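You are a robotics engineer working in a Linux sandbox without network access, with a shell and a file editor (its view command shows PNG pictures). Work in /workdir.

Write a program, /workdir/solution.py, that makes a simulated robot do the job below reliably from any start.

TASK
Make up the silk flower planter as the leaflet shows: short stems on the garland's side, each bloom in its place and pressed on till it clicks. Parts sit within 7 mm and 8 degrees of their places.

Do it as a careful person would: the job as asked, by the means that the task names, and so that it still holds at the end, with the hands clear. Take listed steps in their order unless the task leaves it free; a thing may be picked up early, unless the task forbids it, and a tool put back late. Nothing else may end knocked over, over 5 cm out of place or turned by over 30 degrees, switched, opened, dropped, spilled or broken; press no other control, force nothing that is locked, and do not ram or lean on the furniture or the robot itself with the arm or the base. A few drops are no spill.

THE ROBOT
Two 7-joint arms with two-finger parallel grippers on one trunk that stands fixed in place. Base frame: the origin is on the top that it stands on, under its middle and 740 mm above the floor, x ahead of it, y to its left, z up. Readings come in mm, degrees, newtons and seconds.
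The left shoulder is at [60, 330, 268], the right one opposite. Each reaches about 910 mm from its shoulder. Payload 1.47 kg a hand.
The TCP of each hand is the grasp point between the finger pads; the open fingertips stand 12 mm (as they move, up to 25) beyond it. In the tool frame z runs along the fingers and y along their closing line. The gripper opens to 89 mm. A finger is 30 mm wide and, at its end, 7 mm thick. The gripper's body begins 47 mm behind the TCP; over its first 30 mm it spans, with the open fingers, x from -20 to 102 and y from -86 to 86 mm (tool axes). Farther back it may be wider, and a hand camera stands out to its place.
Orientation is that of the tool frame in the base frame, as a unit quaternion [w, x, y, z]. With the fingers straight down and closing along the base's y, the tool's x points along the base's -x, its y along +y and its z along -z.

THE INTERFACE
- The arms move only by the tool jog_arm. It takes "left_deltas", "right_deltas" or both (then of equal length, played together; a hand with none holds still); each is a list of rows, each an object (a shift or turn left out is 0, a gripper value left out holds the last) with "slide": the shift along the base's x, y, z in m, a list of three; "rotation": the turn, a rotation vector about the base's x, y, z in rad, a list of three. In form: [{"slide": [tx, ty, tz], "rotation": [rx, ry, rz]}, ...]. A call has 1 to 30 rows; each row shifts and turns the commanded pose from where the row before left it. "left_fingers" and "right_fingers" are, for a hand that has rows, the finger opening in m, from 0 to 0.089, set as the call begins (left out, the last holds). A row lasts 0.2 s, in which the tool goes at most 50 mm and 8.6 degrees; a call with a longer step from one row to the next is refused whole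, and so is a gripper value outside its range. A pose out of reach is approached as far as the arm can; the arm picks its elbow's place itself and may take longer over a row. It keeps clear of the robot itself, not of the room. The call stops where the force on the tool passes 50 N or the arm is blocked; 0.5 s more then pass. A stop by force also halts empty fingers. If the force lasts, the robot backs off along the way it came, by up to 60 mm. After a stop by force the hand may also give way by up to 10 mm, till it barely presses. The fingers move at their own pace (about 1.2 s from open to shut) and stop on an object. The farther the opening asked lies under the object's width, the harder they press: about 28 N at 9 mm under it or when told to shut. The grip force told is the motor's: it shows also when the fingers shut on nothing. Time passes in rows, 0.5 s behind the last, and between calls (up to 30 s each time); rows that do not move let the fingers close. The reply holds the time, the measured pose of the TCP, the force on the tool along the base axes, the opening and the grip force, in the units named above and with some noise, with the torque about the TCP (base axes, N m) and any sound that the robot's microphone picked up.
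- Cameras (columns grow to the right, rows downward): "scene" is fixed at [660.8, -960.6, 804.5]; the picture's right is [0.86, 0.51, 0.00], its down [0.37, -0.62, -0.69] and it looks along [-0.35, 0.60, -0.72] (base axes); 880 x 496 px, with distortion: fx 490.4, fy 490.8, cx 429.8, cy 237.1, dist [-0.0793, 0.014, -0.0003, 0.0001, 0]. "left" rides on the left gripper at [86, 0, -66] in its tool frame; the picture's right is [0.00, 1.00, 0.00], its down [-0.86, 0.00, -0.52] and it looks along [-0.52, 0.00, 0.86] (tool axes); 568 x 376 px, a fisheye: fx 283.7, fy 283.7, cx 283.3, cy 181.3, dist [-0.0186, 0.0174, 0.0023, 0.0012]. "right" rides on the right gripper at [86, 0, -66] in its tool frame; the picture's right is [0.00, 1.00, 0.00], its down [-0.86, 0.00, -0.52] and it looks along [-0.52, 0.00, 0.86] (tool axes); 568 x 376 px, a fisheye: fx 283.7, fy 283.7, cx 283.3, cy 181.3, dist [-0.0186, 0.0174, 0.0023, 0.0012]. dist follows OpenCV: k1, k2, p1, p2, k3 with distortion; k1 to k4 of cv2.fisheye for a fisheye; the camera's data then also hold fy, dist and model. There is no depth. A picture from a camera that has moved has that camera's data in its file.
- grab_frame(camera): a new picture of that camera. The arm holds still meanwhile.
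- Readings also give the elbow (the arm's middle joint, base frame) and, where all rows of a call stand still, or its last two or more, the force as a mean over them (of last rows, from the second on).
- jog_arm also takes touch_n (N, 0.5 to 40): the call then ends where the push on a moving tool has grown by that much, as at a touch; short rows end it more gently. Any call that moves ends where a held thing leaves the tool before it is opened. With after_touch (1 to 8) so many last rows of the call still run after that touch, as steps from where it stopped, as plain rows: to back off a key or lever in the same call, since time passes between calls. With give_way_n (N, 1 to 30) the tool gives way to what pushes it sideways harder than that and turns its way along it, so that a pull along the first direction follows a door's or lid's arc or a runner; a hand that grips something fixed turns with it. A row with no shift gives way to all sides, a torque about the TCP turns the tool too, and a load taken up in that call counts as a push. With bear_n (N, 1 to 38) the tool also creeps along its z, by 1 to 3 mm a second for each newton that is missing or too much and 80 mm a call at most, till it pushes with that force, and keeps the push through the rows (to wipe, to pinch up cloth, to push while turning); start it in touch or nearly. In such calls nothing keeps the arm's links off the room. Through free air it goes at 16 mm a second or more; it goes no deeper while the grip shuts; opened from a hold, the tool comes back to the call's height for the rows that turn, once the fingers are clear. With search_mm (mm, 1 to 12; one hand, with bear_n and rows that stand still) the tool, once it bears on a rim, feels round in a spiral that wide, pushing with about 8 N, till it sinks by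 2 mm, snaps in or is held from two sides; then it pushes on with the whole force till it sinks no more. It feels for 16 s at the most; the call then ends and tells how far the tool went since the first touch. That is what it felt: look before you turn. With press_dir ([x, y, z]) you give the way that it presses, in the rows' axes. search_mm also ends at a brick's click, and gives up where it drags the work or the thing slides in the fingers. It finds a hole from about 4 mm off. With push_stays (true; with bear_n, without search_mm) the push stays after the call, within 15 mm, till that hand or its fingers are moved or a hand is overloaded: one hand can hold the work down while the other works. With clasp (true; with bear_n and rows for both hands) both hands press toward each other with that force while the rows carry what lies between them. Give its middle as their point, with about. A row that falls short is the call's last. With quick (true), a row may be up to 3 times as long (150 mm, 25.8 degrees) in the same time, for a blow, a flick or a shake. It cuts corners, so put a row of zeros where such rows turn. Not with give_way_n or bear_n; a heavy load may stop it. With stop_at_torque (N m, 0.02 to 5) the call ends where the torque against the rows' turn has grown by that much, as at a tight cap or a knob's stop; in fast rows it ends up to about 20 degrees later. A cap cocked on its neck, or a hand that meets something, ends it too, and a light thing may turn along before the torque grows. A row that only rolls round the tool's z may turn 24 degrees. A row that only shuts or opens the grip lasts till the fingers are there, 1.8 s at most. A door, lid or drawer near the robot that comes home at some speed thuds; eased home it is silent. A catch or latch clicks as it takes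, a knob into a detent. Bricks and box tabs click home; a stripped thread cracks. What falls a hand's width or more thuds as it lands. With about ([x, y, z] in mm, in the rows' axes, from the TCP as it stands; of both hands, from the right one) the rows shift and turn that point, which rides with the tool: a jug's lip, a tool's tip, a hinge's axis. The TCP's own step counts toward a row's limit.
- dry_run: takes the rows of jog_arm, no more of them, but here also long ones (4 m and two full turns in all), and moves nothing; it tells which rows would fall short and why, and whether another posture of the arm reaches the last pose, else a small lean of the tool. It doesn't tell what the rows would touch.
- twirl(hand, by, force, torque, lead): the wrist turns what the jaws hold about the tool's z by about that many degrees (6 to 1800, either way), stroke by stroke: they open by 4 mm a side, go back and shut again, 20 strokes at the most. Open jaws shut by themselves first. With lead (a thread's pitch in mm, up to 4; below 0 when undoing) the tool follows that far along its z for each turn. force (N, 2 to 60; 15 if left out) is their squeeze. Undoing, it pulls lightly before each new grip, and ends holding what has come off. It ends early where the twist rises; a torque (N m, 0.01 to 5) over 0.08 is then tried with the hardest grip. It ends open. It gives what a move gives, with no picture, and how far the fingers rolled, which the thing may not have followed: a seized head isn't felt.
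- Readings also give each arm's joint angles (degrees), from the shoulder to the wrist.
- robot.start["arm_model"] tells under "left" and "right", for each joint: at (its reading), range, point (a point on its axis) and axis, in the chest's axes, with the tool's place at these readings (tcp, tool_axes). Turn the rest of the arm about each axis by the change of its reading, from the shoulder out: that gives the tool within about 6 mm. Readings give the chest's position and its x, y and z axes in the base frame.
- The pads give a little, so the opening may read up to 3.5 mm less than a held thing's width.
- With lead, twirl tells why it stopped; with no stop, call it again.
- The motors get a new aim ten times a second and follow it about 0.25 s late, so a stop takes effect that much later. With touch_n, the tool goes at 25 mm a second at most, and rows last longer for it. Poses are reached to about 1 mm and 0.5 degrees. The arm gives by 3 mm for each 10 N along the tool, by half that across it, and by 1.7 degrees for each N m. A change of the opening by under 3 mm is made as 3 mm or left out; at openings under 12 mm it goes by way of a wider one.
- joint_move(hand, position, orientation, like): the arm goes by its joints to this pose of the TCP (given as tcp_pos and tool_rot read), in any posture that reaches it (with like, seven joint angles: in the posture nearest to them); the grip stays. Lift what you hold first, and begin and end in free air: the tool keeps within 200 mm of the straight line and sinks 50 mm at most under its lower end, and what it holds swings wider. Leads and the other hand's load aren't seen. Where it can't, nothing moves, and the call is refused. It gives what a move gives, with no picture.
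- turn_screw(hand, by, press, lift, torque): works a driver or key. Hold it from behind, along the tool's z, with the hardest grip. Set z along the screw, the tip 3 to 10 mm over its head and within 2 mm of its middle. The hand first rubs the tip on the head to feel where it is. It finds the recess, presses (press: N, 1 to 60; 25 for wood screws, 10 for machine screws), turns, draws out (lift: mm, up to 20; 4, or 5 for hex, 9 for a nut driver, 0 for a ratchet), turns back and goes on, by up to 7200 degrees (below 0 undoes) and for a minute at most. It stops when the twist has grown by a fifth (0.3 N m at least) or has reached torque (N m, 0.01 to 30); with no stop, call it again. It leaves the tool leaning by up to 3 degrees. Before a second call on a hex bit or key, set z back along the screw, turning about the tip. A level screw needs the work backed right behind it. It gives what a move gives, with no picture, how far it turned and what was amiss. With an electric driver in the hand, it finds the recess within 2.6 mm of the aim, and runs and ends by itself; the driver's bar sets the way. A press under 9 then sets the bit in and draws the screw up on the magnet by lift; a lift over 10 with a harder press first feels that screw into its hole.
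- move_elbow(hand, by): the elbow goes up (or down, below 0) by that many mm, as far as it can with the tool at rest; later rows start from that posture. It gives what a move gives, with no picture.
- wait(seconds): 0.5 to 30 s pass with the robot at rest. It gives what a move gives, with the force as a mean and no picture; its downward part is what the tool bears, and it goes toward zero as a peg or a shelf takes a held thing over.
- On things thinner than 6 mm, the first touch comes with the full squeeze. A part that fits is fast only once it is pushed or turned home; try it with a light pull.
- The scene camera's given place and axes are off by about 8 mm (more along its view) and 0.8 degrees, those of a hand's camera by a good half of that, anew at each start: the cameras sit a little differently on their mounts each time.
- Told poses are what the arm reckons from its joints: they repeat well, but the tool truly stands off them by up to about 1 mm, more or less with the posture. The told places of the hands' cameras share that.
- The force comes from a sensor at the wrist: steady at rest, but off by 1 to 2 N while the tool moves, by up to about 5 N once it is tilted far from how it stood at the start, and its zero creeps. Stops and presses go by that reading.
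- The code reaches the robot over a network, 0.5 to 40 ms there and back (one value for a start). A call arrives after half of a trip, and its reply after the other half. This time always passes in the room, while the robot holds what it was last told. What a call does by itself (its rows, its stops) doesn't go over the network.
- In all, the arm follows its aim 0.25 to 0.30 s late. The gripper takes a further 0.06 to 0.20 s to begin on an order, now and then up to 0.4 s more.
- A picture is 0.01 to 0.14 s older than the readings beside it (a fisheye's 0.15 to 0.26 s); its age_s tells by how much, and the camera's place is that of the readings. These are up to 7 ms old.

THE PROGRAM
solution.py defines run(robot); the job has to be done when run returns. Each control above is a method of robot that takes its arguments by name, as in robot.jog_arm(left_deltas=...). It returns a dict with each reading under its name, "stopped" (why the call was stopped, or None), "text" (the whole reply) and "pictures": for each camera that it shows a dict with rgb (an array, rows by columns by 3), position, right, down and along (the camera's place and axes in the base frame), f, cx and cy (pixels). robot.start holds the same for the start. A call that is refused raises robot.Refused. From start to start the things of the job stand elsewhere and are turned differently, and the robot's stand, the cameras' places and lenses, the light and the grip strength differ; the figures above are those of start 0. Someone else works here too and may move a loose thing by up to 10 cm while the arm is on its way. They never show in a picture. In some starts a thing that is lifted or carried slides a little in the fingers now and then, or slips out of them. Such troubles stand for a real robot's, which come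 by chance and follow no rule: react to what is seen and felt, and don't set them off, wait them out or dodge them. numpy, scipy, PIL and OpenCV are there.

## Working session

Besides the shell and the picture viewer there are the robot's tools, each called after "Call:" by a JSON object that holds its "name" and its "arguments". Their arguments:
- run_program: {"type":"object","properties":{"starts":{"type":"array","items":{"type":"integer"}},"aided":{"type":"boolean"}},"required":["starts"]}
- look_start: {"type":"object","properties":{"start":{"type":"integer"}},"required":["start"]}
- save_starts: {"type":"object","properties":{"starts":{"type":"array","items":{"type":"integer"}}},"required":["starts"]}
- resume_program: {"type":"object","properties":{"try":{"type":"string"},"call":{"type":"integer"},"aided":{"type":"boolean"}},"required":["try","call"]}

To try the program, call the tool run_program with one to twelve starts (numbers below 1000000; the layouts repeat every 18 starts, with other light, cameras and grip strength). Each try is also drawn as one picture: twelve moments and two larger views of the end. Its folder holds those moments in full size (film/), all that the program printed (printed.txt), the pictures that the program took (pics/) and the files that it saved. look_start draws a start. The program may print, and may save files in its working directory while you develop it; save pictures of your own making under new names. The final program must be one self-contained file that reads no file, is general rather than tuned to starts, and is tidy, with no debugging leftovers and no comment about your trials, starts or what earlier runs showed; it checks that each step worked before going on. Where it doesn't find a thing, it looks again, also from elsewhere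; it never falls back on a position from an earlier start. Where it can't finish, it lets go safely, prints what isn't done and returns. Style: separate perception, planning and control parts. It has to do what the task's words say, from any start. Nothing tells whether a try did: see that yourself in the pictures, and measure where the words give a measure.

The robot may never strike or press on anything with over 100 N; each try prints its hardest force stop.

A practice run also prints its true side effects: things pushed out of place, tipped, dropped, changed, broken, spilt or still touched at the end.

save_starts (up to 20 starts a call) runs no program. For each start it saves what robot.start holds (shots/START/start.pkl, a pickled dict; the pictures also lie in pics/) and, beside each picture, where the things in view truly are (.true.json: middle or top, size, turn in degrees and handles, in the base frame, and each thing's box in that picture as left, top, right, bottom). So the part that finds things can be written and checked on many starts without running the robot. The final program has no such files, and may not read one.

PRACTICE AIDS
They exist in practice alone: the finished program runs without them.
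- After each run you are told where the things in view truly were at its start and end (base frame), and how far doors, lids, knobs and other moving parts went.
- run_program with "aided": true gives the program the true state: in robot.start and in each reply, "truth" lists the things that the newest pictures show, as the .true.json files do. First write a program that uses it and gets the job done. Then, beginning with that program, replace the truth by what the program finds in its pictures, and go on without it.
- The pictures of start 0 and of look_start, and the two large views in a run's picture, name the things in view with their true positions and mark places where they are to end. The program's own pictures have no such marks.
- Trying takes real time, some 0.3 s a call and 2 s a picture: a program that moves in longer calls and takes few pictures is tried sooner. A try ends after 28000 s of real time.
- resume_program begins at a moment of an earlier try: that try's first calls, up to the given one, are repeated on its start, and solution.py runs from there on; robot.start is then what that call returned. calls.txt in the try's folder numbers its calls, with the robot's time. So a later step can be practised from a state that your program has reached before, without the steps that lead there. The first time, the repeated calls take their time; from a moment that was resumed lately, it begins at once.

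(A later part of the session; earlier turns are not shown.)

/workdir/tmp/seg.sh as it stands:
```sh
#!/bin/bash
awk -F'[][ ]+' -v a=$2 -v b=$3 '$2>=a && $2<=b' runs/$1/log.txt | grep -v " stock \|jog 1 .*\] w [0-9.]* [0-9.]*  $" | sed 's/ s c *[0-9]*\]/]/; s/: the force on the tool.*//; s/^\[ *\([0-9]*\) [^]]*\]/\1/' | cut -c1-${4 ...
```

Call:
{"name": "run_program", "arguments": {"starts": [36,37,38,39,40,41,42,43,44,45,46,47]}}

```text
start 36: the program ran to its end; ended at 1062 s after 624 calls; force stops 0; side effects: none; picture: runs/025_start36/film.png
truly, at the start (base frame, mm): garland planter middle [323.0, -425.0, 26.0], turned -132.0 degrees; stem holder middle [441.0, -217.0, 31.0], turned 149.0 degrees; short stem middle [164.0, -197.0, 12.0], turned -41.0 degrees; long stem middle [217.0, 60.0, 11.0], turned -24.0 degrees; short stem middle [182.0, -128.0, 66.0], turned -45.0 degrees; long stem middle [61.0, -202.0, 11.0], turned -40.0 degrees; short stem middle [269.0, -274.0, 12.0], turned -155.0 degrees; long stem middle [311.0, -34.0, 11.0], turned -87.0 degrees; silk bloom middle [551.0, -592.0, 20.0], turned -121.0 degrees; silk bloom middle [494.0, -547.0, 20.0], turned 102.0 degrees; silk bloom middle [702.0, -412.0, 20.0], turned -176.0 degrees; silk bloom middle [631.0, -378.0, 20.0], turned -142.0 degrees; silk bloom middle [531.0, -377.0, 30.0], turned -38.0 degrees; silk bloom middle [663.0, -575.0, 20.0], turned -35.0 degrees; planter leaflet middle [550.0, -11.0, 133.0], turned -45.0 degrees; bloom board middle [569.0, -470.0, 12.0], turned -45.0 degrees
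truly, at the end (base frame, mm): garland planter middle [324.0, -425.0, 26.0], turned -132.0 degrees; stem holder middle [324.0, -425.0, 39.0], turned 48.0 degrees; short stem middle [164.0, -197.0, 12.0], turned -41.0 degrees; long stem middle [374.0, -388.0, 115.0], turned 162.0 degrees; short stem middle [182.0, -128.0, 66.0], turned -45.0 degrees; long stem middle [61.0, -202.0, 11.0], turned -40.0 degrees; short stem middle [269.0, -274.0, 12.0], turned -155.0 degrees; long stem middle [318.0, -449.0, 115.0], turned 141.0 degrees; silk bloom middle [551.0, -592.0, 20.0], turned -121.0 degrees; silk bloom middle [494.0, -547.0, 20.0], turned 102.0 degrees; silk bloom middle [702.0, -412.0, 20.0], turned -176.0 degrees; silk bloom middle [631.0, -378.0, 20.0], turned -142.0 degrees; silk bloom middle [531.0, -377.0, 30.0], turned -38.0 degrees; silk bloom middle [663.0, -575.0, 20.0], turned -35.0 degrees; stem block middle [202.0, -103.0, 18.0], turned -45.0 degrees
he long stem is no longer where it was seen. | Trouble: the fingers closed to 0 mm on the long stem. | Trouble: the long stem is no longer where it was seen. | Trouble: the left hand came to a stop 29 mm from its aim. | Trouble: the long stem is no longer where it was seen. | The hand stays where it is: the left arm finds no place to wait. | Not done: long, short, short, short, red, white, red, yellow, purple, yellow

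start 37: the program ran to its end; ended at 917 s after 631 calls; force stops 0; side effects: none; picture: runs/025_start37/film.png
truly, at the start (base frame, mm): garland planter middle [322.0, -246.0, 26.0], turned -46.0 degrees; stem holder middle [411.0, -211.0, 31.0], turned -45.0 degrees; short stem middle [396.0, -51.0, 12.0], turned 151.0 degrees; long stem middle [311.0, -36.0, 11.0], turned 70.0 degrees; short stem middle [147.0, -93.0, 66.0], turned -45.0 degrees; long stem middle [138.0, -214.0, 11.0], turned -75.0 degrees; short stem middle [231.0, 16.0, 12.0], turned 129.0 degrees; long stem middle [296.0, 173.0, 14.0], turned -173.0 degrees; silk bloom middle [332.0, -389.0, 20.0], turned -20.0 degrees; silk bloom middle [621.0, -345.0, 20.0], turned -51.0 degrees; silk bloom middle [627.0, -542.0, 20.0], turned 14.0 degrees; silk bloom middle [497.0, -399.0, 30.0], turned -70.0 degrees; silk bloom middle [290.0, -327.0, 20.0], turned -129.0 degrees; silk bloom middle [441.0, -503.0, 20.0], turned -175.0 degrees; planter leaflet middle [549.0, 12.0, 133.0], turned -47.0 degrees; bloom board middle [545.0, -449.0, 12.0], turned -44.0 degrees
truly, at the end (base frame, mm): garland planter middle [323.0, -246.0, 26.0], turned -46.0 degrees; stem holder middle [324.0, -247.0, 39.0], turned -45.0 degrees; short stem middle [299.0, -238.0, 87.0], turned 82.0 degrees; long stem middle [404.0, -310.0, 115.0], turned 179.0 degrees; short stem middle [244.0, -185.0, 87.0], turned -25.0 degrees; long stem middle [288.0, -194.0, 115.0], turned -126.0 degrees; short stem middle [359.0, -298.0, 87.0], turned 79.0 degrees; long stem middle [351.0, -247.0, 115.0], turned 97.0 degrees; silk bloom middle [358.0, -303.0, 160.0], turned -94.0 degrees; silk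 bloom middle [409.0, -310.0, 215.0], turned -93.0 degrees; silk bloom middle [298.0, -243.0, 160.0], turned -8.0 degrees; silk bloom middle [354.0, -253.0, 215.0], turned -94.0 degrees; silk bloom middle [239.0, -183.0, 160.0], turned 120.0 degrees; silk bloom middle [291.0, -190.0, 215.0], turned -124.0 degrees
The planter is made up.

start 38: the program ran to its end; ended at 1110 s after 722 calls; force stops 0; side effects: none; picture: runs/025_start38/film.png
truly, at the start (base frame, mm): garland planter middle [325.0, -326.0, 26.0], turned -128.0 degrees; stem holder middle [426.0, -141.0, 31.0], turned 141.0 degrees; short stem middle [297.0, 9.0, 12.0], turned 7.0 degrees; long stem middle [183.0, -39.0, 94.0], turned -45.0 degrees; short stem middle [105.0, -199.0, 12.0], turned 105.0 degrees; long stem middle [287.0, -103.0, 8.0], turned -150.0 degrees; short stem middle [119.0, 38.0, 12.0], turned 101.0 degrees; long stem middle [199.0, -258.0, 11.0], turned 44.0 degrees; silk bloom middle [757.0, -438.0, 20.0], turned 102.0 degrees; silk bloom middle [492.0, -349.0, 20.0], turned 169.0 degrees; silk bloom middle [549.0, -590.0, 20.0], turned 58.0 degrees; silk bloom middle [631.0, -369.0, 20.0], turned 58.0 degrees; silk bloom middle [375.0, -433.0, 20.0], turned 174.0 degrees; silk bloom middle [601.0, -470.0, 30.0], turned -27.0 degrees; planter leaflet middle [612.0, -86.0, 133.0], turned -48.0 degrees; stem block middle [202.0, -103.0, 18.0], turned -45.0 degrees
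truly, at the end (base frame, mm): garland planter middle [326.0, -327.0, 26.0], turned -128.0 degrees; stem holder middle [325.0, -327.0, 39.0], turned 52.0 degrees; short stem middle [378.0, -237.0, 87.0], turned -70.0 degrees; long stem middle [322.0, -356.0, 115.0], turned -150.0 degrees; short stem middle [326.0, -304.0, 87.0], turned -71.0 degrees; long stem middle [269.0, -422.0, 115.0], turned -141.0 degrees; short stem middle [273.0, -371.0, 87.0], turned -105.0 degrees; long stem middle [373.0, -286.0, 115.0], turned 164.0 degrees; silk bloom middle [275.0, -367.0, 160.0], turned -97.0 degrees; silk bloom middle [273.0, -419.0, 215.0], turned 155.0 degrees; silk bloom middle [325.0, -300.0, 160.0], turned 111.0 degrees; silk bloom middle [327.0, -356.0, 215.0], turned -44.0 degrees; silk bloom middle [379.0, -232.0, 160.0], turned -87.0 degrees; silk bloom middle [380.0, -288.0, 215.0], turned -108.0 degrees
Trouble: the yellow bloom is no longer where it was seen. | The planter is made up.

start 39: the program ran to its end; ended at 955 s after 651 calls; force stops 0; side effects: none; picture: runs/025_start39/film.png
truly, at the start (base frame, mm): garland planter middle [352.0, 277.0, 26.0], turned -136.0 degrees; stem holder middle [417.0, 191.0, 31.0], turned -135.0 degrees; short stem middle [723.0, 430.0, 12.0], turned -51.0 degrees; long stem middle [734.0, 297.0, 8.0], turned -93.0 degrees; short stem middle [577.0, 343.0, 12.0], turned -163.0 degrees; long stem middle [381.0, 486.0, 11.0], turned -19.0 degrees; short stem middle [447.0, 540.0, 12.0], turned 22.0 degrees; long stem middle [259.0, 384.0, 11.0], turned 8.0 degrees; silk bloom middle [169.0, 182.0, 20.0], turned -69.0 degrees; silk bloom middle [272.0, -26.0, 20.0], turned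 175.0 degrees; silk bloom middle [301.0, 65.0, 20.0], turned -59.0 degrees; silk bloom middle [42.0, 109.0, 20.0], turned -81.0 degrees; silk bloom middle [462.0, 115.0, 20.0], turned 135.0 degrees; silk bloom middle [183.0, -90.0, 20.0], turned 159.0 degrees; planter leaflet middle [598.0, 35.0, 133.0], turned -137.0 degrees; stem block middle [534.0, 435.0, 18.0], turned -135.0 degrees
truly, at the end (base frame, mm): garland planter middle [349.0, 279.0, 26.0], turned -136.0 degrees; stem holder middle [349.0, 280.0, 39.0], turned -136.0 degrees; short stem middle [293.0, 244.0, 87.0], turned -79.0 degrees; long stem middle [285.0, 201.0, 114.0], turned 93.0 degrees; short stem middle [355.0, 302.0, 87.0], turned -57.0 degrees; long stem middle [341.0, 257.0, 115.0], turned 143.0 degrees; short stem middle [413.0, 361.0, 87.0], turned -91.0 degrees; long stem middle [400.0, 313.0, 115.0], turned 172.0 degrees; silk bloom middle [292.0, 249.0, 160.0], turned 110.0 degrees; silk bloom middle [287.0, 198.0, 215.0], turned -125.0 degrees; silk bloom middle [353.0, 306.0, 160.0], turned 60.0 degrees; silk bloom middle [345.0, 254.0, 215.0], turned -80.0 degrees; silk bloom middle [414.0, 367.0, 160.0], turned -180.0 degrees; silk bloom middle [404.0, 313.0, 215.0], turned -141.0 degrees
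The planter is made up.

start 40: the program ran to its end; ended at 1325 s after 845 calls; force stops 0; side effects: none; picture: runs/025_start40/film.png
truly, at the start (base frame, mm): garland planter middle [351.0, 265.0, 26.0], turned -133.0 degrees; stem holder middle [422.0, 156.0, 31.0], turned 32.0 degrees; short stem middle [205.0, 343.0, 12.0], turned 63.0 degrees; long stem middle [711.0, 435.0, 11.0], turned -148.0 degrees; short stem middle [606.0, 312.0, 12.0], turned -37.0 degrees; long stem middle [339.0, 489.0, 11.0], turned 54.0 degrees; short stem middle [487.0, 526.0, 12.0], turned 54.0 degrees; long stem middle [784.0, 345.0, 8.0], turned 50.0 degrees; silk bloom middle [169.0, 12.0, 30.0], turned 16.0 degrees; silk bloom middle [175.0, 181.0, 20.0], turned 167.0 degrees; silk bloom middle [238.0, -38.0, 20.0], turned -88.0 degrees; silk bloom middle [90.0, -46.0, 20.0], turned -105.0 degrees; silk bloom middle [297.0, 24.0, 20.0], turned 6.0 degrees; silk bloom middle [102.0, 141.0, 20.0], turned 69.0 degrees; planter leaflet middle [543.0, 13.0, 133.0], turned -134.0 degrees; stem block middle [534.0, 435.0, 18.0], turned -135.0 degrees
truly, at the end (base frame, mm): garland planter middle [351.0, 265.0, 26.0], turned -133.0 degrees; stem holder middle [364.0, 251.0, 79.0], turned 58.0 degrees; short stem middle [205.0, 343.0, 12.0], turned 63.0 degrees; long stem middle [711.0, 435.0, 11.0], turned -148.0 degrees; short stem middle [606.0, 312.0, 12.0], turned -37.0 degrees; long stem middle [339.0, 489.0, 11.0], turned 54.0 degrees; short stem middle [487.0, 526.0, 12.0], turned 54.0 degrees; long stem middle [784.0, 345.0, 8.0], turned 50.0 degrees; silk bloom middle [169.0, 12.0, 30.0], turned 16.0 degrees; silk bloom middle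 [175.0, 181.0, 20.0], turned 167.0 degrees; silk bloom middle [238.0, -38.0, 20.0], turned -88.0 degrees; silk bloom middle [90.0, -46.0, 20.0], turned -105.0 degrees; silk bloom middle [297.0, 24.0, 20.0], turned 6.0 degrees; silk bloom middle [102.0, 141.0, 20.0], turned 69.0 degrees
way is found to bring the holder to its place. | Trouble: not found: planter. | Trouble: no way is found to bring the holder to its place. | Trouble: no way is found to bring the holder to its place. | Trouble: no way is found to bring the holder to its place. | Trouble: no way is found to bring the holder to its place. | Not done: holder, long, long, long, short, short, short, red, white, red, yellow, purple, yellow

start 41: the program ran to its end; ended at 942 s after 646 calls; force stops 0; side effects: none; picture: runs/025_start41/film.png
truly, at the start (base frame, mm): garland planter middle [339.0, 269.0, 26.0], turned -135.0 degrees; stem holder middle [496.0, 221.0, 31.0], turned -142.0 degrees; short stem middle [365.0, 587.0, 12.0], turned -12.0 degrees; long stem middle [630.0, 420.0, 11.0], turned 49.0 degrees; short stem middle [620.0, 348.0, 12.0], turned 14.0 degrees; long stem middle [262.0, 378.0, 11.0], turned -135.0 degrees; short stem middle [411.0, 448.0, 12.0], turned -71.0 degrees; long stem middle [510.0, 365.0, 94.0], turned -135.0 degrees; silk bloom middle [194.0, -70.0, 20.0], turned 178.0 degrees; silk bloom middle [242.0, 68.0, 20.0], turned -71.0 degrees; silk bloom middle [378.0, 104.0, 20.0], turned -48.0 degrees; silk bloom middle [183.0, 359.0, 20.0], turned -97.0 degrees; silk bloom middle [81.0, -43.0, 20.0], turned -62.0 degrees; silk bloom middle [82.0, 137.0, 17.0], turned -149.0 degrees; planter leaflet middle [638.0, 58.0, 133.0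], turned -125.0 degrees; stem block middle [534.0, 435.0, 18.0], turned -135.0 degrees
truly, at the end (base frame, mm): garland planter middle [340.0, 268.0, 26.0], turned -135.0 degrees; stem holder middle [341.0, 269.0, 39.0], turned -135.0 degrees; short stem middle [404.0, 350.0, 87.0], turned -95.0 degrees; long stem middle [335.0, 247.0, 115.0], turned 143.0 degrees; short stem middle [346.0, 290.0, 87.0], turned -79.0 degrees; long stem middle [274.0, 182.0, 115.0], turned -177.0 degrees; short stem middle [287.0, 232.0, 87.0], turned -63.0 degrees; long stem middle [395.0, 306.0, 115.0], turned 120.0 degrees; silk bloom middle [285.0, 236.0, 160.0], turned -104.0 degrees; silk bloom middle [280.0, 180.0, 215.0], turned -63.0 degrees; silk bloom middle [345.0, 294.0, 160.0], turned 78.0 degrees; silk bloom middle [339.0, 246.0, 215.0], turned -121.0 degrees; silk bloom middle [405.0, 357.0, 160.0], turned 57.0 degrees; silk bloom middle [397.0, 302.0, 215.0], turned -73.0 degrees
The planter is made up.

start 42: the program ran to its end; ended at 1607 s after 1007 calls; force stops 0; side effects: none; picture: runs/025_start42/film.png
truly, at the start (base frame, mm): garland planter middle [380.0, -290.0, 26.0], turned -45.0 degrees; stem holder middle [445.0, -233.0, 31.0], turned -43.0 degrees; short stem middle [92.0, -223.0, 12.0], turned -27.0 degrees; long stem middle [384.0, -37.0, 11.0], turned -50.0 degrees; short stem middle [206.0, -352.0, 12.0], turned 162.0 degrees; long stem middle [570.0, -189.0, 8.0], turned 82.0 degrees; short stem middle [335.0, -422.0, 12.0], turned -121.0 degrees; long stem middle [334.0, 68.0, 11.0], turned 32.0 degrees; silk bloom middle [724.0, -484.0, 20.0], turned 125.0 degrees; silk bloom middle [561.0,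 -383.0, 30.0], turned 163.0 degrees; silk bloom middle [652.0, -577.0, 20.0], turned -100.0 degrees; silk bloom middle [447.0, -512.0, 20.0], turned -30.0 degrees; silk bloom middle [499.0, -564.0, 20.0], turned 171.0 degrees; silk bloom middle [567.0, -627.0, 20.0], turned -72.0 degrees; stem block middle [202.0, -103.0, 18.0], turned -45.0 degrees; planter leaflet middle [666.0, -73.0, 133.0], turned -38.0 degrees
truly, at the end (base frame, mm): garland planter middle [381.0, -291.0, 26.0], turned -45.0 degrees; stem holder middle [381.0, -290.0, 39.0], turned -45.0 degrees; short stem middle [357.0, -283.0, 87.0], turned 35.0 degrees; long stem middle [403.0, -296.0, 115.0], turned -150.0 degrees; short stem middle [295.0, -231.0, 87.0], turned -88.0 degrees; long stem middle [343.0, -231.0, 115.0], turned 149.0 degrees; short stem middle [415.0, -341.0, 87.0], turned 83.0 degrees; long stem middle [463.0, -354.0, 115.0], turned -172.0 degrees; silk bloom middle [294.0, -226.0, 160.0], turned 26.0 degrees; silk bloom middle [470.0, -355.0, 215.0], turned 88.0 degrees; silk bloom middle [351.0, -286.0, 160.0], turned -121.0 degrees; silk bloom middle [406.0, -293.0, 215.0], turned -9.0 degrees; silk bloom middle [414.0, -346.0, 160.0], turned 66.0 degrees; silk bloom middle [347.0, -233.0, 215.0], turned -23.0 degrees
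Trouble: the left hand came to a stop 4 mm from its aim. | Trouble: the left arm finds no free way. | Trouble: the right arm was stopped: stopped in row 2 (right hand): the held thing left the tool; the commanded pose is now the measured one. | Trouble: the fingers came to a stop 17 mm short of the short stem. | Trouble: the red bloom is no longer where it was seen. | The planter is made up.

start 43: the program ran to its end; ended at 1136 s after 693 calls; force stops 0; side effects: none; picture: runs/025_start43/film.png
truly, at the start (base frame, mm): garland planter middle [339.0, 269.0, 26.0], turned -135.0 degrees; stem holder middle [381.0, 45.0, 31.0], turned -132.0 degrees; short stem middle [393.0, 519.0, 12.0], turned -85.0 degrees; long stem middle [466.0, 232.0, 11.0], turned 43.0 degrees; short stem middle [676.0, 281.0, 12.0], turned -69.0 degrees; long stem middle [404.0, 197.0, 11.0], turned 51.0 degrees; short stem middle [293.0, 370.0, 12.0], turned -146.0 degrees; long stem middle [472.0, 569.0, 11.0], turned 59.0 degrees; silk bloom middle [80.0, 158.0, 20.0], turned 125.0 degrees; silk bloom middle [211.0, 128.0, 30.0], turned -156.0 degrees; silk bloom middle [45.0, 86.0, 20.0], turned -74.0 degrees; silk bloom middle [164.0, 223.0, 20.0], turned -49.0 degrees; silk bloom middle [247.0, 287.0, 20.0], turned 76.0 degrees; silk bloom middle [148.0, -79.0, 20.0], turned -141.0 degrees; planter leaflet middle [634.0, 45.0, 133.0], turned -141.0 degrees; stem block middle [534.0, 435.0, 18.0], turned -135.0 degrees
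truly, at the end (base frame, mm): garland planter middle [340.0, 268.0, 26.0], turned -135.0 degrees; stem holder middle [339.0, 269.0, 39.0], turned -135.0 degrees; short stem middle [343.0, 291.0, 87.0], turned -79.0 degrees; long stem middle [273.0, 186.0, 115.0], turned 147.0 degrees; short stem middle [403.0, 350.0, 87.0], turned -76.0 degrees; long stem middle [335.0, 246.0, 115.0], turned 84.0 degrees; short stem middle [286.0, 239.0, 87.0], turned 46.0 degrees; long stem middle [392.0, 302.0, 115.0], turned 178.0 degrees; silk bloom middle [80.0, 158.0, 20.0], turned 125.0 degrees; silk bloom middle [211.0, 128.0, 30.0], turned -156.0 degrees; silk bloom middle [45.0, 86.0, 20.0], turned -74.0 degrees; silk bloom middle [74.0, 228.0, 17.0], turned -61.0 degrees; silk bloom middle [247.0, 287.0, 20.0], turned 76.0 degrees; silk bloom middle [399.0, 302.0, 215.0], turned -58.0 degrees
ound to bring the white bloom to its place. | Trouble: no way is found to bring the white bloom to its place. | Trouble: no way is found to bring the white bloom to its place. | Trouble: no way is found to bring the white bloom to its place. | Trouble: no way is found to bring the white bloom to its place. | Trouble: no way is found to bring the white bloom to its place. | Not done: white, red, yellow, purple, yellow

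start 44: the program ran to its end; ended at 1354 s after 848 calls; force stops 0; side effects: none; picture: runs/025_start44/film.png
truly, at the start (base frame, mm): garland planter middle [368.0, -297.0, 26.0], turned -45.0 degrees; stem holder middle [448.0, -250.0, 31.0], turned 135.0 degrees; short stem middle [289.0, 4.0, 12.0], turned 16.0 degrees; long stem middle [195.0, 83.0, 11.0], turned -1.0 degrees; short stem middle [360.0, -75.0, 12.0], turned -45.0 degrees; long stem middle [248.0, -349.0, 8.0], turned -72.0 degrees; short stem middle [106.0, -223.0, 12.0], turned -63.0 degrees; long stem middle [518.0, -173.0, 11.0], turned -23.0 degrees; silk bloom middle [549.0, -602.0, 20.0], turned 162.0 degrees; silk bloom middle [491.0, -437.0, 30.0], turned 139.0 degrees; silk bloom middle [623.0, -530.0, 30.0], turned -148.0 degrees; silk bloom middle [327.0, -402.0, 17.0], turned 56.0 degrees; silk bloom middle [652.0, -392.0, 20.0], turned 142.0 degrees; silk bloom middle [619.0, -289.0, 20.0], turned -30.0 degrees; planter leaflet middle [573.0, 0.0, 133.0], turned -46.0 degrees; bloom board middle [580.0, -476.0, 12.0], turned -47.0 degrees
truly, at the end (base frame, mm): garland planter middle [366.0, -298.0, 26.0], turned -45.0 degrees; stem holder middle [365.0, -298.0, 39.0], turned 135.0 degrees; short stem middle [400.0, -350.0, 87.0], turned 76.0 degrees; long stem middle [446.0, -361.0, 115.0], turned 177.0 degrees; short stem middle [339.0, -290.0, 87.0], turned 83.0 degrees; long stem middle [327.0, -239.0, 115.0], turned 135.0 degrees; short stem middle [282.0, -233.0, 87.0], turned 35.0 degrees; long stem middle [386.0, -304.0, 115.0], turned -157.0 degrees; silk bloom middle [399.0, -354.0, 160.0], turned 3.0 degrees; silk bloom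 middle [331.0, -243.0, 215.0], turned 172.0 degrees; silk bloom middle [339.0, -294.0, 160.0], turned 31.0 degrees; silk bloom middle [390.0, -302.0, 215.0], turned 14.0 degrees; silk bloom middle [278.0, -236.0, 160.0], turned 17.0 degrees; silk bloom middle [450.0, -361.0, 215.0], turned -136.0 degrees
Trouble: the right arm was stopped: stopped in row 2 (right hand): the held thing left the tool; the commanded pose is now the measured one. | Trouble: the holder sticks 5 mm above its place. | Trouble: no way is found to bring the short stem to its place. | The planter is made up.

start 45: the program ran to its end; ended at 1033 s after 689 calls; force stops 0; side effects: none; picture: runs/025_start45/film.png
truly, at the start (base frame, mm): garland planter middle [278.0, -348.0, 26.0], turned 68.0 degrees; stem holder middle [475.0, -244.0, 31.0], turned -43.0 degrees; short stem middle [115.0, -69.0, 66.0], turned -43.0 degrees; long stem middle [133.0, 89.0, 11.0], turned 4.0 degrees; short stem middle [141.0, -208.0, 12.0], turned -65.0 degrees; long stem middle [298.0, 39.0, 8.0], turned -117.0 degrees; short stem middle [205.0, -154.0, 66.0], turned -43.0 degrees; long stem middle [342.0, 20.0, 11.0], turned -144.0 degrees; silk bloom middle [636.0, -368.0, 20.0], turned 147.0 degrees; silk bloom middle [393.0, -444.0, 20.0], turned -117.0 degrees; silk bloom middle [513.0, -463.0, 30.0], turned -88.0 degrees; silk bloom middle [509.0, -594.0, 20.0], turned 7.0 degrees; silk bloom middle [697.0, -493.0, 20.0], turned -160.0 degrees; silk bloom middle [670.0, -584.0, 20.0], turned -106.0 degrees; planter leaflet middle [622.0, -35.0, 133.0], turned -49.0 degrees; bloom board middle [582.0, -502.0, 12.0], turned -50.0 degrees
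truly, at the end (base frame, mm): garland planter middle [279.0, -348.0, 26.0], turned 68.0 degrees; stem holder middle [279.0, -346.0, 39.0], turned -112.0 degrees; short stem middle [315.0, -298.0, 87.0], turned -110.0 degrees; long stem middle [298.0, -244.0, 115.0], turned -169.0 degrees; short stem middle [250.0, -450.0, 87.0], turned -168.0 degrees; long stem middle [236.0, -402.0, 115.0], turned -156.0 degrees; short stem middle [283.0, -375.0, 87.0], turned -118.0 degrees; long stem middle [270.0, -323.0, 115.0], turned -126.0 degrees; silk bloom middle [255.0, -449.0, 160.0], turned 156.0 degrees; silk bloom middle [302.0, -243.0, 215.0], turned -101.0 degrees; silk bloom middle [285.0, -371.0, 160.0], turned -101.0 degrees; silk bloom middle [275.0, -318.0, 215.0], turned -22.0 degrees; silk bloom middle [317.0, -294.0, 160.0], turned 103.0 degrees; silk bloom middle [240.0, -403.0, 215.0], turned 105.0 degrees
Trouble: the short stem is no longer where it was seen. | The planter is made up.

start 46: the program ran to its end; ended at 1226 s after 817 calls; force stops 0; side effects: none; picture: runs/025_start46/film.png
truly, at the start (base frame, mm): garland planter middle [339.0, 269.0, 26.0], turned -135.0 degrees; stem holder middle [417.0, 191.0, 31.0], turned -135.0 degrees; short stem middle [316.0, 448.0, 12.0], turned 91.0 degrees; long stem middle [597.0, 453.0, 94.0], turned -135.0 degrees; short stem middle [705.0, 389.0, 9.0], turned -16.0 degrees; long stem middle [539.0, 329.0, 8.0], turned -84.0 degrees; short stem middle [481.0, 593.0, 12.0], turned -94.0 degrees; long stem middle [441.0, 108.0, 11.0], turned 19.0 degrees; silk bloom middle [184.0, 59.0, 30.0], turned -7.0 degrees; silk bloom middle [330.0, 35.0, 20.0], turned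 -175.0 degrees; silk bloom middle [88.0, 163.0, 20.0], turned 173.0 degrees; silk bloom middle [262.0, 334.0, 20.0], turned -32.0 degrees; silk bloom middle [239.0, -16.0, 20.0], turned 128.0 degrees; silk bloom middle [97.0, 1.0, 30.0], turned 150.0 degrees; planter leaflet middle [643.0, 68.0, 133.0], turned -134.0 degrees; stem block middle [534.0, 435.0, 18.0], turned -135.0 degrees
truly, at the end (base frame, mm): garland planter middle [340.0, 268.0, 26.0], turned -135.0 degrees; stem holder middle [340.0, 267.0, 39.0], turned -135.0 degrees; short stem middle [404.0, 348.0, 87.0], turned -79.0 degrees; long stem middle [338.0, 245.0, 115.0], turned 66.0 degrees; short stem middle [282.0, 230.0, 87.0], turned -107.0 degrees; long stem middle [271.0, 180.0, 114.0], turned -152.0 degrees; short stem middle [346.0, 290.0, 87.0], turned -63.0 degrees; long stem middle [393.0, 301.0, 115.0], turned 158.0 degrees; silk bloom middle [403.0, 352.0, 160.0], turned 135.0 degrees; silk bloom middle [272.0, 181.0, 215.0], turned 119.0 degrees; silk bloom middle [344.0, 294.0, 160.0], turned -38.0 degrees; silk bloom middle [337.0, 241.0, 215.0], turned -138.0 degrees; silk bloom middle [283.0, 234.0, 160.0], turned 174.0 degrees; silk bloom middle [400.0, 298.0, 215.0], turned 164.0 degrees
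Trouble: the red bloom is no longer where it was seen. | Trouble: the right hand came to a stop 25 mm from its aim. | The planter is made up.

start 47: the program ran to its end; ended at 1648 s after 1028 calls; force stops 0; side effects: none; picture: runs/025_start47/film.png
truly, at the start (base frame, mm): garland planter middle [393.0, -293.0, 26.0], turned -46.0 degrees; stem holder middle [451.0, -214.0, 31.0], turned -41.0 degrees; short stem middle [91.0, -205.0, 12.0], turned -75.0 degrees; long stem middle [187.0, 34.0, 11.0], turned -173.0 degrees; short stem middle [384.0, -32.0, 12.0], turned 54.0 degrees; long stem middle [234.0, -313.0, 11.0], turned -28.0 degrees; short stem middle [226.0, -172.0, 66.0], turned -45.0 degrees; long stem middle [253.0, -43.0, 11.0], turned 126.0 degrees; silk bloom middle [579.0, -624.0, 20.0], turned 15.0 degrees; silk bloom middle [580.0, -380.0, 20.0], turned 94.0 degrees; silk bloom middle [390.0, -465.0, 20.0], turned 87.0 degrees; silk bloom middle [292.0, -403.0, 20.0], turned 168.0 degrees; silk bloom middle [677.0, -412.0, 20.0], turned 81.0 degrees; silk bloom middle [648.0, -544.0, 20.0], turned -123.0 degrees; planter leaflet middle [605.0, -36.0, 133.0], turned -45.0 degrees; stem block middle [202.0, -103.0, 18.0], turned -45.0 degrees
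truly, at the end (base frame, mm): garland planter middle [393.0, -293.0, 26.0], turned -46.0 degrees; stem holder middle [393.0, -294.0, 39.0], turned -46.0 degrees; short stem middle [313.0, -226.0, 87.0], turned 40.0 degrees; long stem middle [362.0, -242.0, 115.0], turned -87.0 degrees; short stem middle [426.0, -347.0, 87.0], turned 72.0 degrees; long stem middle [475.0, -359.0, 115.0], turned -149.0 degrees; short stem middle [364.0, -287.0, 87.0], turned 147.0 degrees; long stem middle [413.0, -300.0, 114.0], turned -166.0 degrees; silk bloom middle [424.0, -353.0, 160.0], turned 157.0 degrees; silk bloom middle [480.0, -355.0, 215.0], turned 79.0 degrees; silk bloom middle [367.0, -289.0, 160.0], turned -32.0 degrees; silk bloom middle [416.0, -300.0, 215.0], turned -139.0 degrees; silk bloom middle [309.0, -229.0, 160.0], turned -44.0 degrees; silk bloom middle [361.0, -238.0, 215.0], turned -63.0 degrees
Trouble: the fingers came to a stop 9 mm short of the holder. | Trouble: no way is found to bring the short stem to its place. | Trouble: the short stem does not go in. | Trouble: no way is found to bring the white bloom to its place. | The planter is made up.
```

```bash
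cd /workdir; grep -n "TROUBLE" runs/025_start*/log.txt | sed 's/runs.025_//; s/log.txt:[0-9]*://; s/ s c *[0-9]*\]/]/' | cut -c1-200; tmp/seg.sh 025_start36 180 420 200 | grep -v "jog\|load\|holder err"
```

```text
start36/[206  332s c 36] TROUBLE the long stem is no longer where it was seen ['run', 'advance', 'pick', 'confirm']
start36/[264  432s c 58] TROUBLE the fingers closed to 0 mm on the long stem ['advance', 'pick', 'grip']
start36/[326  542s c 83] TROUBLE the long stem is no longer where it was seen ['run', 'advance', 'pick', 'confirm']
start36/[380  641s c110] TROUBLE the long stem is no longer where it was seen ['run', 'advance', 'pick', 'confirm']
start36/[438  746s c139] TROUBLE the fingers closed to 0 mm on the long stem ['advance', 'pick', 'grip']
start36/[494  852s c169] TROUBLE the long stem is no longer where it was seen ['run', 'advance', 'pick', 'confirm']
start36/[554  957s c200] TROUBLE the left hand came to a stop 29 mm from its aim ['pick', 'travel', '<genexpr>', '_swing', 'glide']
start36/[614 1062s c229] TROUBLE the long stem is no longer where it was seen ['run', 'advance', 'pick', 'confirm']
start36/[614 1062s c229] TROUBLE the left arm finds no place to wait ['run', 'run', 'finish', 'park', 'parking']
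start38/[623  957s c 99] TROUBLE the yellow bloom is no longer where it was seen ['run', 'advance', 'pick', 'confirm']
start40/[ 80  124s c 16] TROUBLE the left arm was stopped on its way: stopped (left hand): the held thing left the tool; the commanded pose is now the measured one ['bring', 'travel', '<genexpr>', '_s
start40/[245  376s c 52] TROUBLE not found: planter, white ['_run_code', '<module>', 'run', 'run', 'survey']
start40/[352  535s c 88] TROUBLE no way is found to bring the holder to its place ['run', 'run', 'advance', 'next_move']
start40/[503  788s c130] TROUBLE not found: planter ['_run_code', '<module>', 'run', 'run', 'survey']
start40/[544  847s c141] TROUBLE no way is found to bring the holder to its place ['run', 'run', 'advance', 'next_move']
start40/[642 1004s c173] TROUBLE no way is found to bring the holder to its place ['run', 'run', 'advance', 'next_move']
start40/[744 1161s c207] TROUBLE no way is found to bring the holder to its place ['run', 'run', 'advance', 'next_move']
start40/[843 1309s c237] TROUBLE no way is found to bring the holder to its place ['run', 'run', 'advance', 'next_move']
start42/[296  473s c 61] TROUBLE the left hand came to a stop 4 mm from its aim ['pick', 'travel', '<genexpr>', '_swing', 'glide']
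start42/[365  604s c100] TROUBLE the left arm finds no free way ['run', 'advance', 'set_down', 'bring', 'travel']
start42/[437  740s c128] TROUBLE the right arm was stopped: stopped in row 2 (right hand): the held thing left the tool; the commanded pose is now the measured one ['pick', 'withdraw', 'glide', 'feel'
start42/[498  855s c169] TROUBLE the fingers came to a stop 17 mm short of the short stem ['advance', 'pick', 'grip']
start42/[684 1185s c228] TROUBLE the red bloom is no longer where it was seen ['run', 'advance', 'pick', 'confirm']
start43/[108  155s c 21] TROUBLE the garland is not seen on either side ['run', 'run', 'advance', 'find_garland']
start43/[468  692s c 75] TROUBLE the fingers closed to 34 mm on the white bloom ['advance', 'pick', 'grip']
start43/[507  742s c135] TROUBLE no way is found to bring the white bloom to its place ['run', 'run', 'advance', 'next_move']
start43/[545  817s c199] TROUBLE no way is found to bring the white bloom to its place ['run', 'run', 'advance', 'next_move']
start43/[582  888s c254] TROUBLE no way is found to bring the white bloom to its place ['run', 'run', 'advance', 'next_move']
start43/[618  961s c315] TROUBLE no way is found to bring the white bloom to its place ['run', 'run', 'advance', 'next_move']
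start43/[655 1032s c373] TROUBLE no way is found to bring the white bloom to its place ['run', 'run', 'advance', 'next_move']
start43/[691 1102s c418] TROUBLE no way is found to bring the white bloom to its place ['run', 'run', 'advance', 'next_move']
start44/[ 76  117s c 17] TROUBLE the right arm was stopped: stopped in row 2 (right hand): the held thing left the tool; the commanded pose is now the measured one ['pick', 'withdraw', 'glide', 'feel'
start44/[153  233s c 27] TROUBLE the holder sticks 5 mm above its place ['run', 'run', 'advance', 'seat_holder', 'sink']
start44/[462  734s c104] TROUBLE no way is found to bring the short stem to its place ['run', 'run', 'advance', 'next_move']
start45/[363  569s c 49] TROUBLE the short stem is no longer where it was seen ['run', 'advance', 'pick', 'confirm']
start46/[466  693s c 69] TROUBLE the red bloom is no longer where it was seen ['run', 'advance', 'pick', 'confirm']
start46/[703 1067s c146] TROUBLE the right hand came to a stop 25 mm from its aim ['bring', 'travel', '<genexpr>', '_swing', 'glide']
start47/[ 71  112s c 19] TROUBLE the fingers came to a stop 9 mm short of the holder ['advance', 'pick', 'grip']
start47/[381  600s c106] TROUBLE no way is found to bring the short stem to its place ['run', 'run', 'advance', 'next_move']
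start47/[528  861s c148] TROUBLE the short stem does not go in ['run', 'advance', 'plant_stem', 'probe']
start47/[736 1217s c236] TROUBLE no way is found to bring the white bloom to its place ['run', 'run', 'advance', 'next_move']
187 stem stands 3 
187 PLAN left long [  62.4 -201.5   14.9] -> [ 263.4 -512.7  114.1] mount True cost 22+35+29 open 26
194 REFUSED joint_move it found no way there; nothing moved [ 81.  18.  -4. 106.  27.  55.  59.] [ 81.6   4.6   1.6 126.7  23.7  40.1 126.1]
195 REFUSED joint_move it found no way there; nothing moved [ 81.  18.  -4. 106.  27.  55.  59.] [ 77.1  11.4   3.3 116.6  24.1  46.8  93.3]
196 REFUSED joint_move it found no way there; nothing moved [ 81.  18.  -4. 106.  27.  55.  59.] [ 81.9  14.8  -3.1 111.3  25.9  50.8  75.6]
200 restudy long moved [ 6.9  8.  17.9] 
206 TROUBLE the long stem is no longer where it was seen ['run', 'advance', 'pick', 'confirm']
247 PLAN left long [  62.7 -200.8   16.2] -> [ 263.4 -512.7  114.1] mount True cost 22+32+29 open 26
257 restudy long moved [ 7.9  6.8 16.9] 
264 TROUBLE the fingers closed to 0 mm on the long stem ['advance', 'pick', 'grip']
304 PLAN left long [  62.7 -201.2   15.7] -> [ 263.4 -512.7  114.1] mount True cost 22+33+29 open 26
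320 restudy long moved [ 7.1 19.9 38.9] 
326 TROUBLE the long stem is no longer where it was seen ['run', 'advance', 'pick', 'confirm']
366 PLAN left long [  62.5 -201.5   15.2] -> [ 263.4 -512.7  114.1] mount True cost 22+33+29 open 26
374 restudy long moved [ 6.5  7.3 16.4] 
380 TROUBLE the long stem is no longer where it was seen ['run', 'advance', 'pick', 'confirm']
415 dev 27 [-38.  -0.   9.  99. -13.  85. 107.] [-11.2, 0.0, -17.8, 98.6, -12.8, 85.2, 107.6]
```

```bash
cd /workdir && tmp/seg.sh 025_start40 60 200 200; grep " stock " runs/025_start40/log.txt | cut -c1-220 | head -8
```

```text
65 restudy holder moved [0.2 0.3 0.2] 
70    jog 9 [420.9 154.9  70. ] F [ 0.2 -0.3  0.3] w 76.1 0.0  
73 picked left holder [421.  155.6  31.2] -> [350.2 264.7  39. ] mount True cost 0+2+17 open 76 w 55.9
79 load d [-0.  -0.5  5.3] 0.1 | 
80    joint_move stopped (left hand): the held thing left the tool; the commanded pose is now the measured one []
80 TROUBLE the left arm was stopped on its way: stopped (left hand): the held thing left the tool; the commanded pose is now the measured one ['bring', 'travel', '<genexpr>', '_swing', '_joint_move']
161 calib right [-0.07, 3.98, -34.84, -0.63, -0.08, -0.07] False
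[ 49   67s c 14] stock 13 views; unseen [] | holder[421,155,31] leaflet[522,32,132] planter[350,265,26] block[533,434,18] board[165,67,5] long[339,488,15] long[782,340,9] short[604,311,16] short[204,342,17] short[487,524
[119  174s c 24] stock 10 views; unseen ['planter'] | holder[373,243,31] leaflet[522,32,132] block[533,433,18] board[165,67,5] long[339,487,15] short[605,311,17] long[781,340,8] short[204,342,17] short[487,524,16] long[7
[161  244s c 33] stock 10 views; unseen ['planter'] | holder[373,243,31] leaflet[522,32,132] block[533,433,18] board[165,67,5] long[339,487,15] short[605,311,17] long[781,340,8] short[204,342,17] long[711,433,15] short[4
[193  296s c 41] stock 17 views; unseen ['planter', 'white'] | holder[373,243,31] leaflet[522,32,132] block[533,433,18] board[165,68,5] long[339,487,15] short[605,311,17] long[782,340,9] short[204,342,17] long[711,433,15
[245  376s c 52] stock 17 views; unseen ['planter', 'white'] | holder[373,243,31] leaflet[522,32,132] block[533,433,18] board[165,68,5] long[339,487,15] short[605,311,17] short[204,342,17] long[782,340,9] long[711,434,16
[282  426s c 60] stock 10 views; unseen ['planter'] | holder[380,237,45] leaflet[522,32,132] block[534,434,18] board[165,68,5] long[782,340,9] long[339,487,15] short[605,312,17] short[204,342,16] short[487,524,16] long[7
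[318  483s c 69] stock 10 views; unseen ['planter'] | holder[380,237,45] leaflet[522,32,132] block[534,434,18] board[165,68,5] long[782,340,9] long[339,488,15] short[605,312,17] short[204,342,16] short[487,524,16] long[7
[352  535s c 79] stock 17 views; unseen [] | holder[380,237,45] leaflet[522,32,132] planter[713,40,26] block[534,434,18] board[165,67,5] long[339,488,15] long[782,340,8] short[605,312,17] short[204,342,16] short[486,524,
```

```bash
cd /workdir && ls && wc -l src/*.py tmp/spy.py tmp/dev.py && cat build.sh && ls runs | tail -30
```

```text
__pycache__
build.sh
pics
runs
shots
solution.py
src
src_bak1
src_bak2
src_bak3
src_bak4
start0
tmp
   125 src/a_head.py
   277 src/b_kit.py
   179 src/c_view.py
   267 src/d_fit.py
   180 src/e_find.py
   206 src/f_scene.py
    71 src/k_kin.py
    47 src/l_body.py
    94 src/m_world.py
   126 src/n_route.py
    89 src/o_look.py
   418 src/p_grasp.py
   151 src/r_rig.py
   468 src/s_job.py
   116 tmp/spy.py
    91 tmp/dev.py
  2905 total
#!/bin/bash
cd /workdir; cat "$@" > solution.py; python3 -m py_compile solution.py
020_start4
020_start6
020_start9
021_start18
021_start19
021_start21
021_start23
021_start25
021_start26
021_start29
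021_start30
021_start32
021_start33
021_start34
021_start35
022_start23
023_start23
024_start23
025_start36
025_start37
025_start38
025_start39
025_start40
025_start41
025_start42
025_start43
025_start44
025_start45
025_start46
025_start47
```

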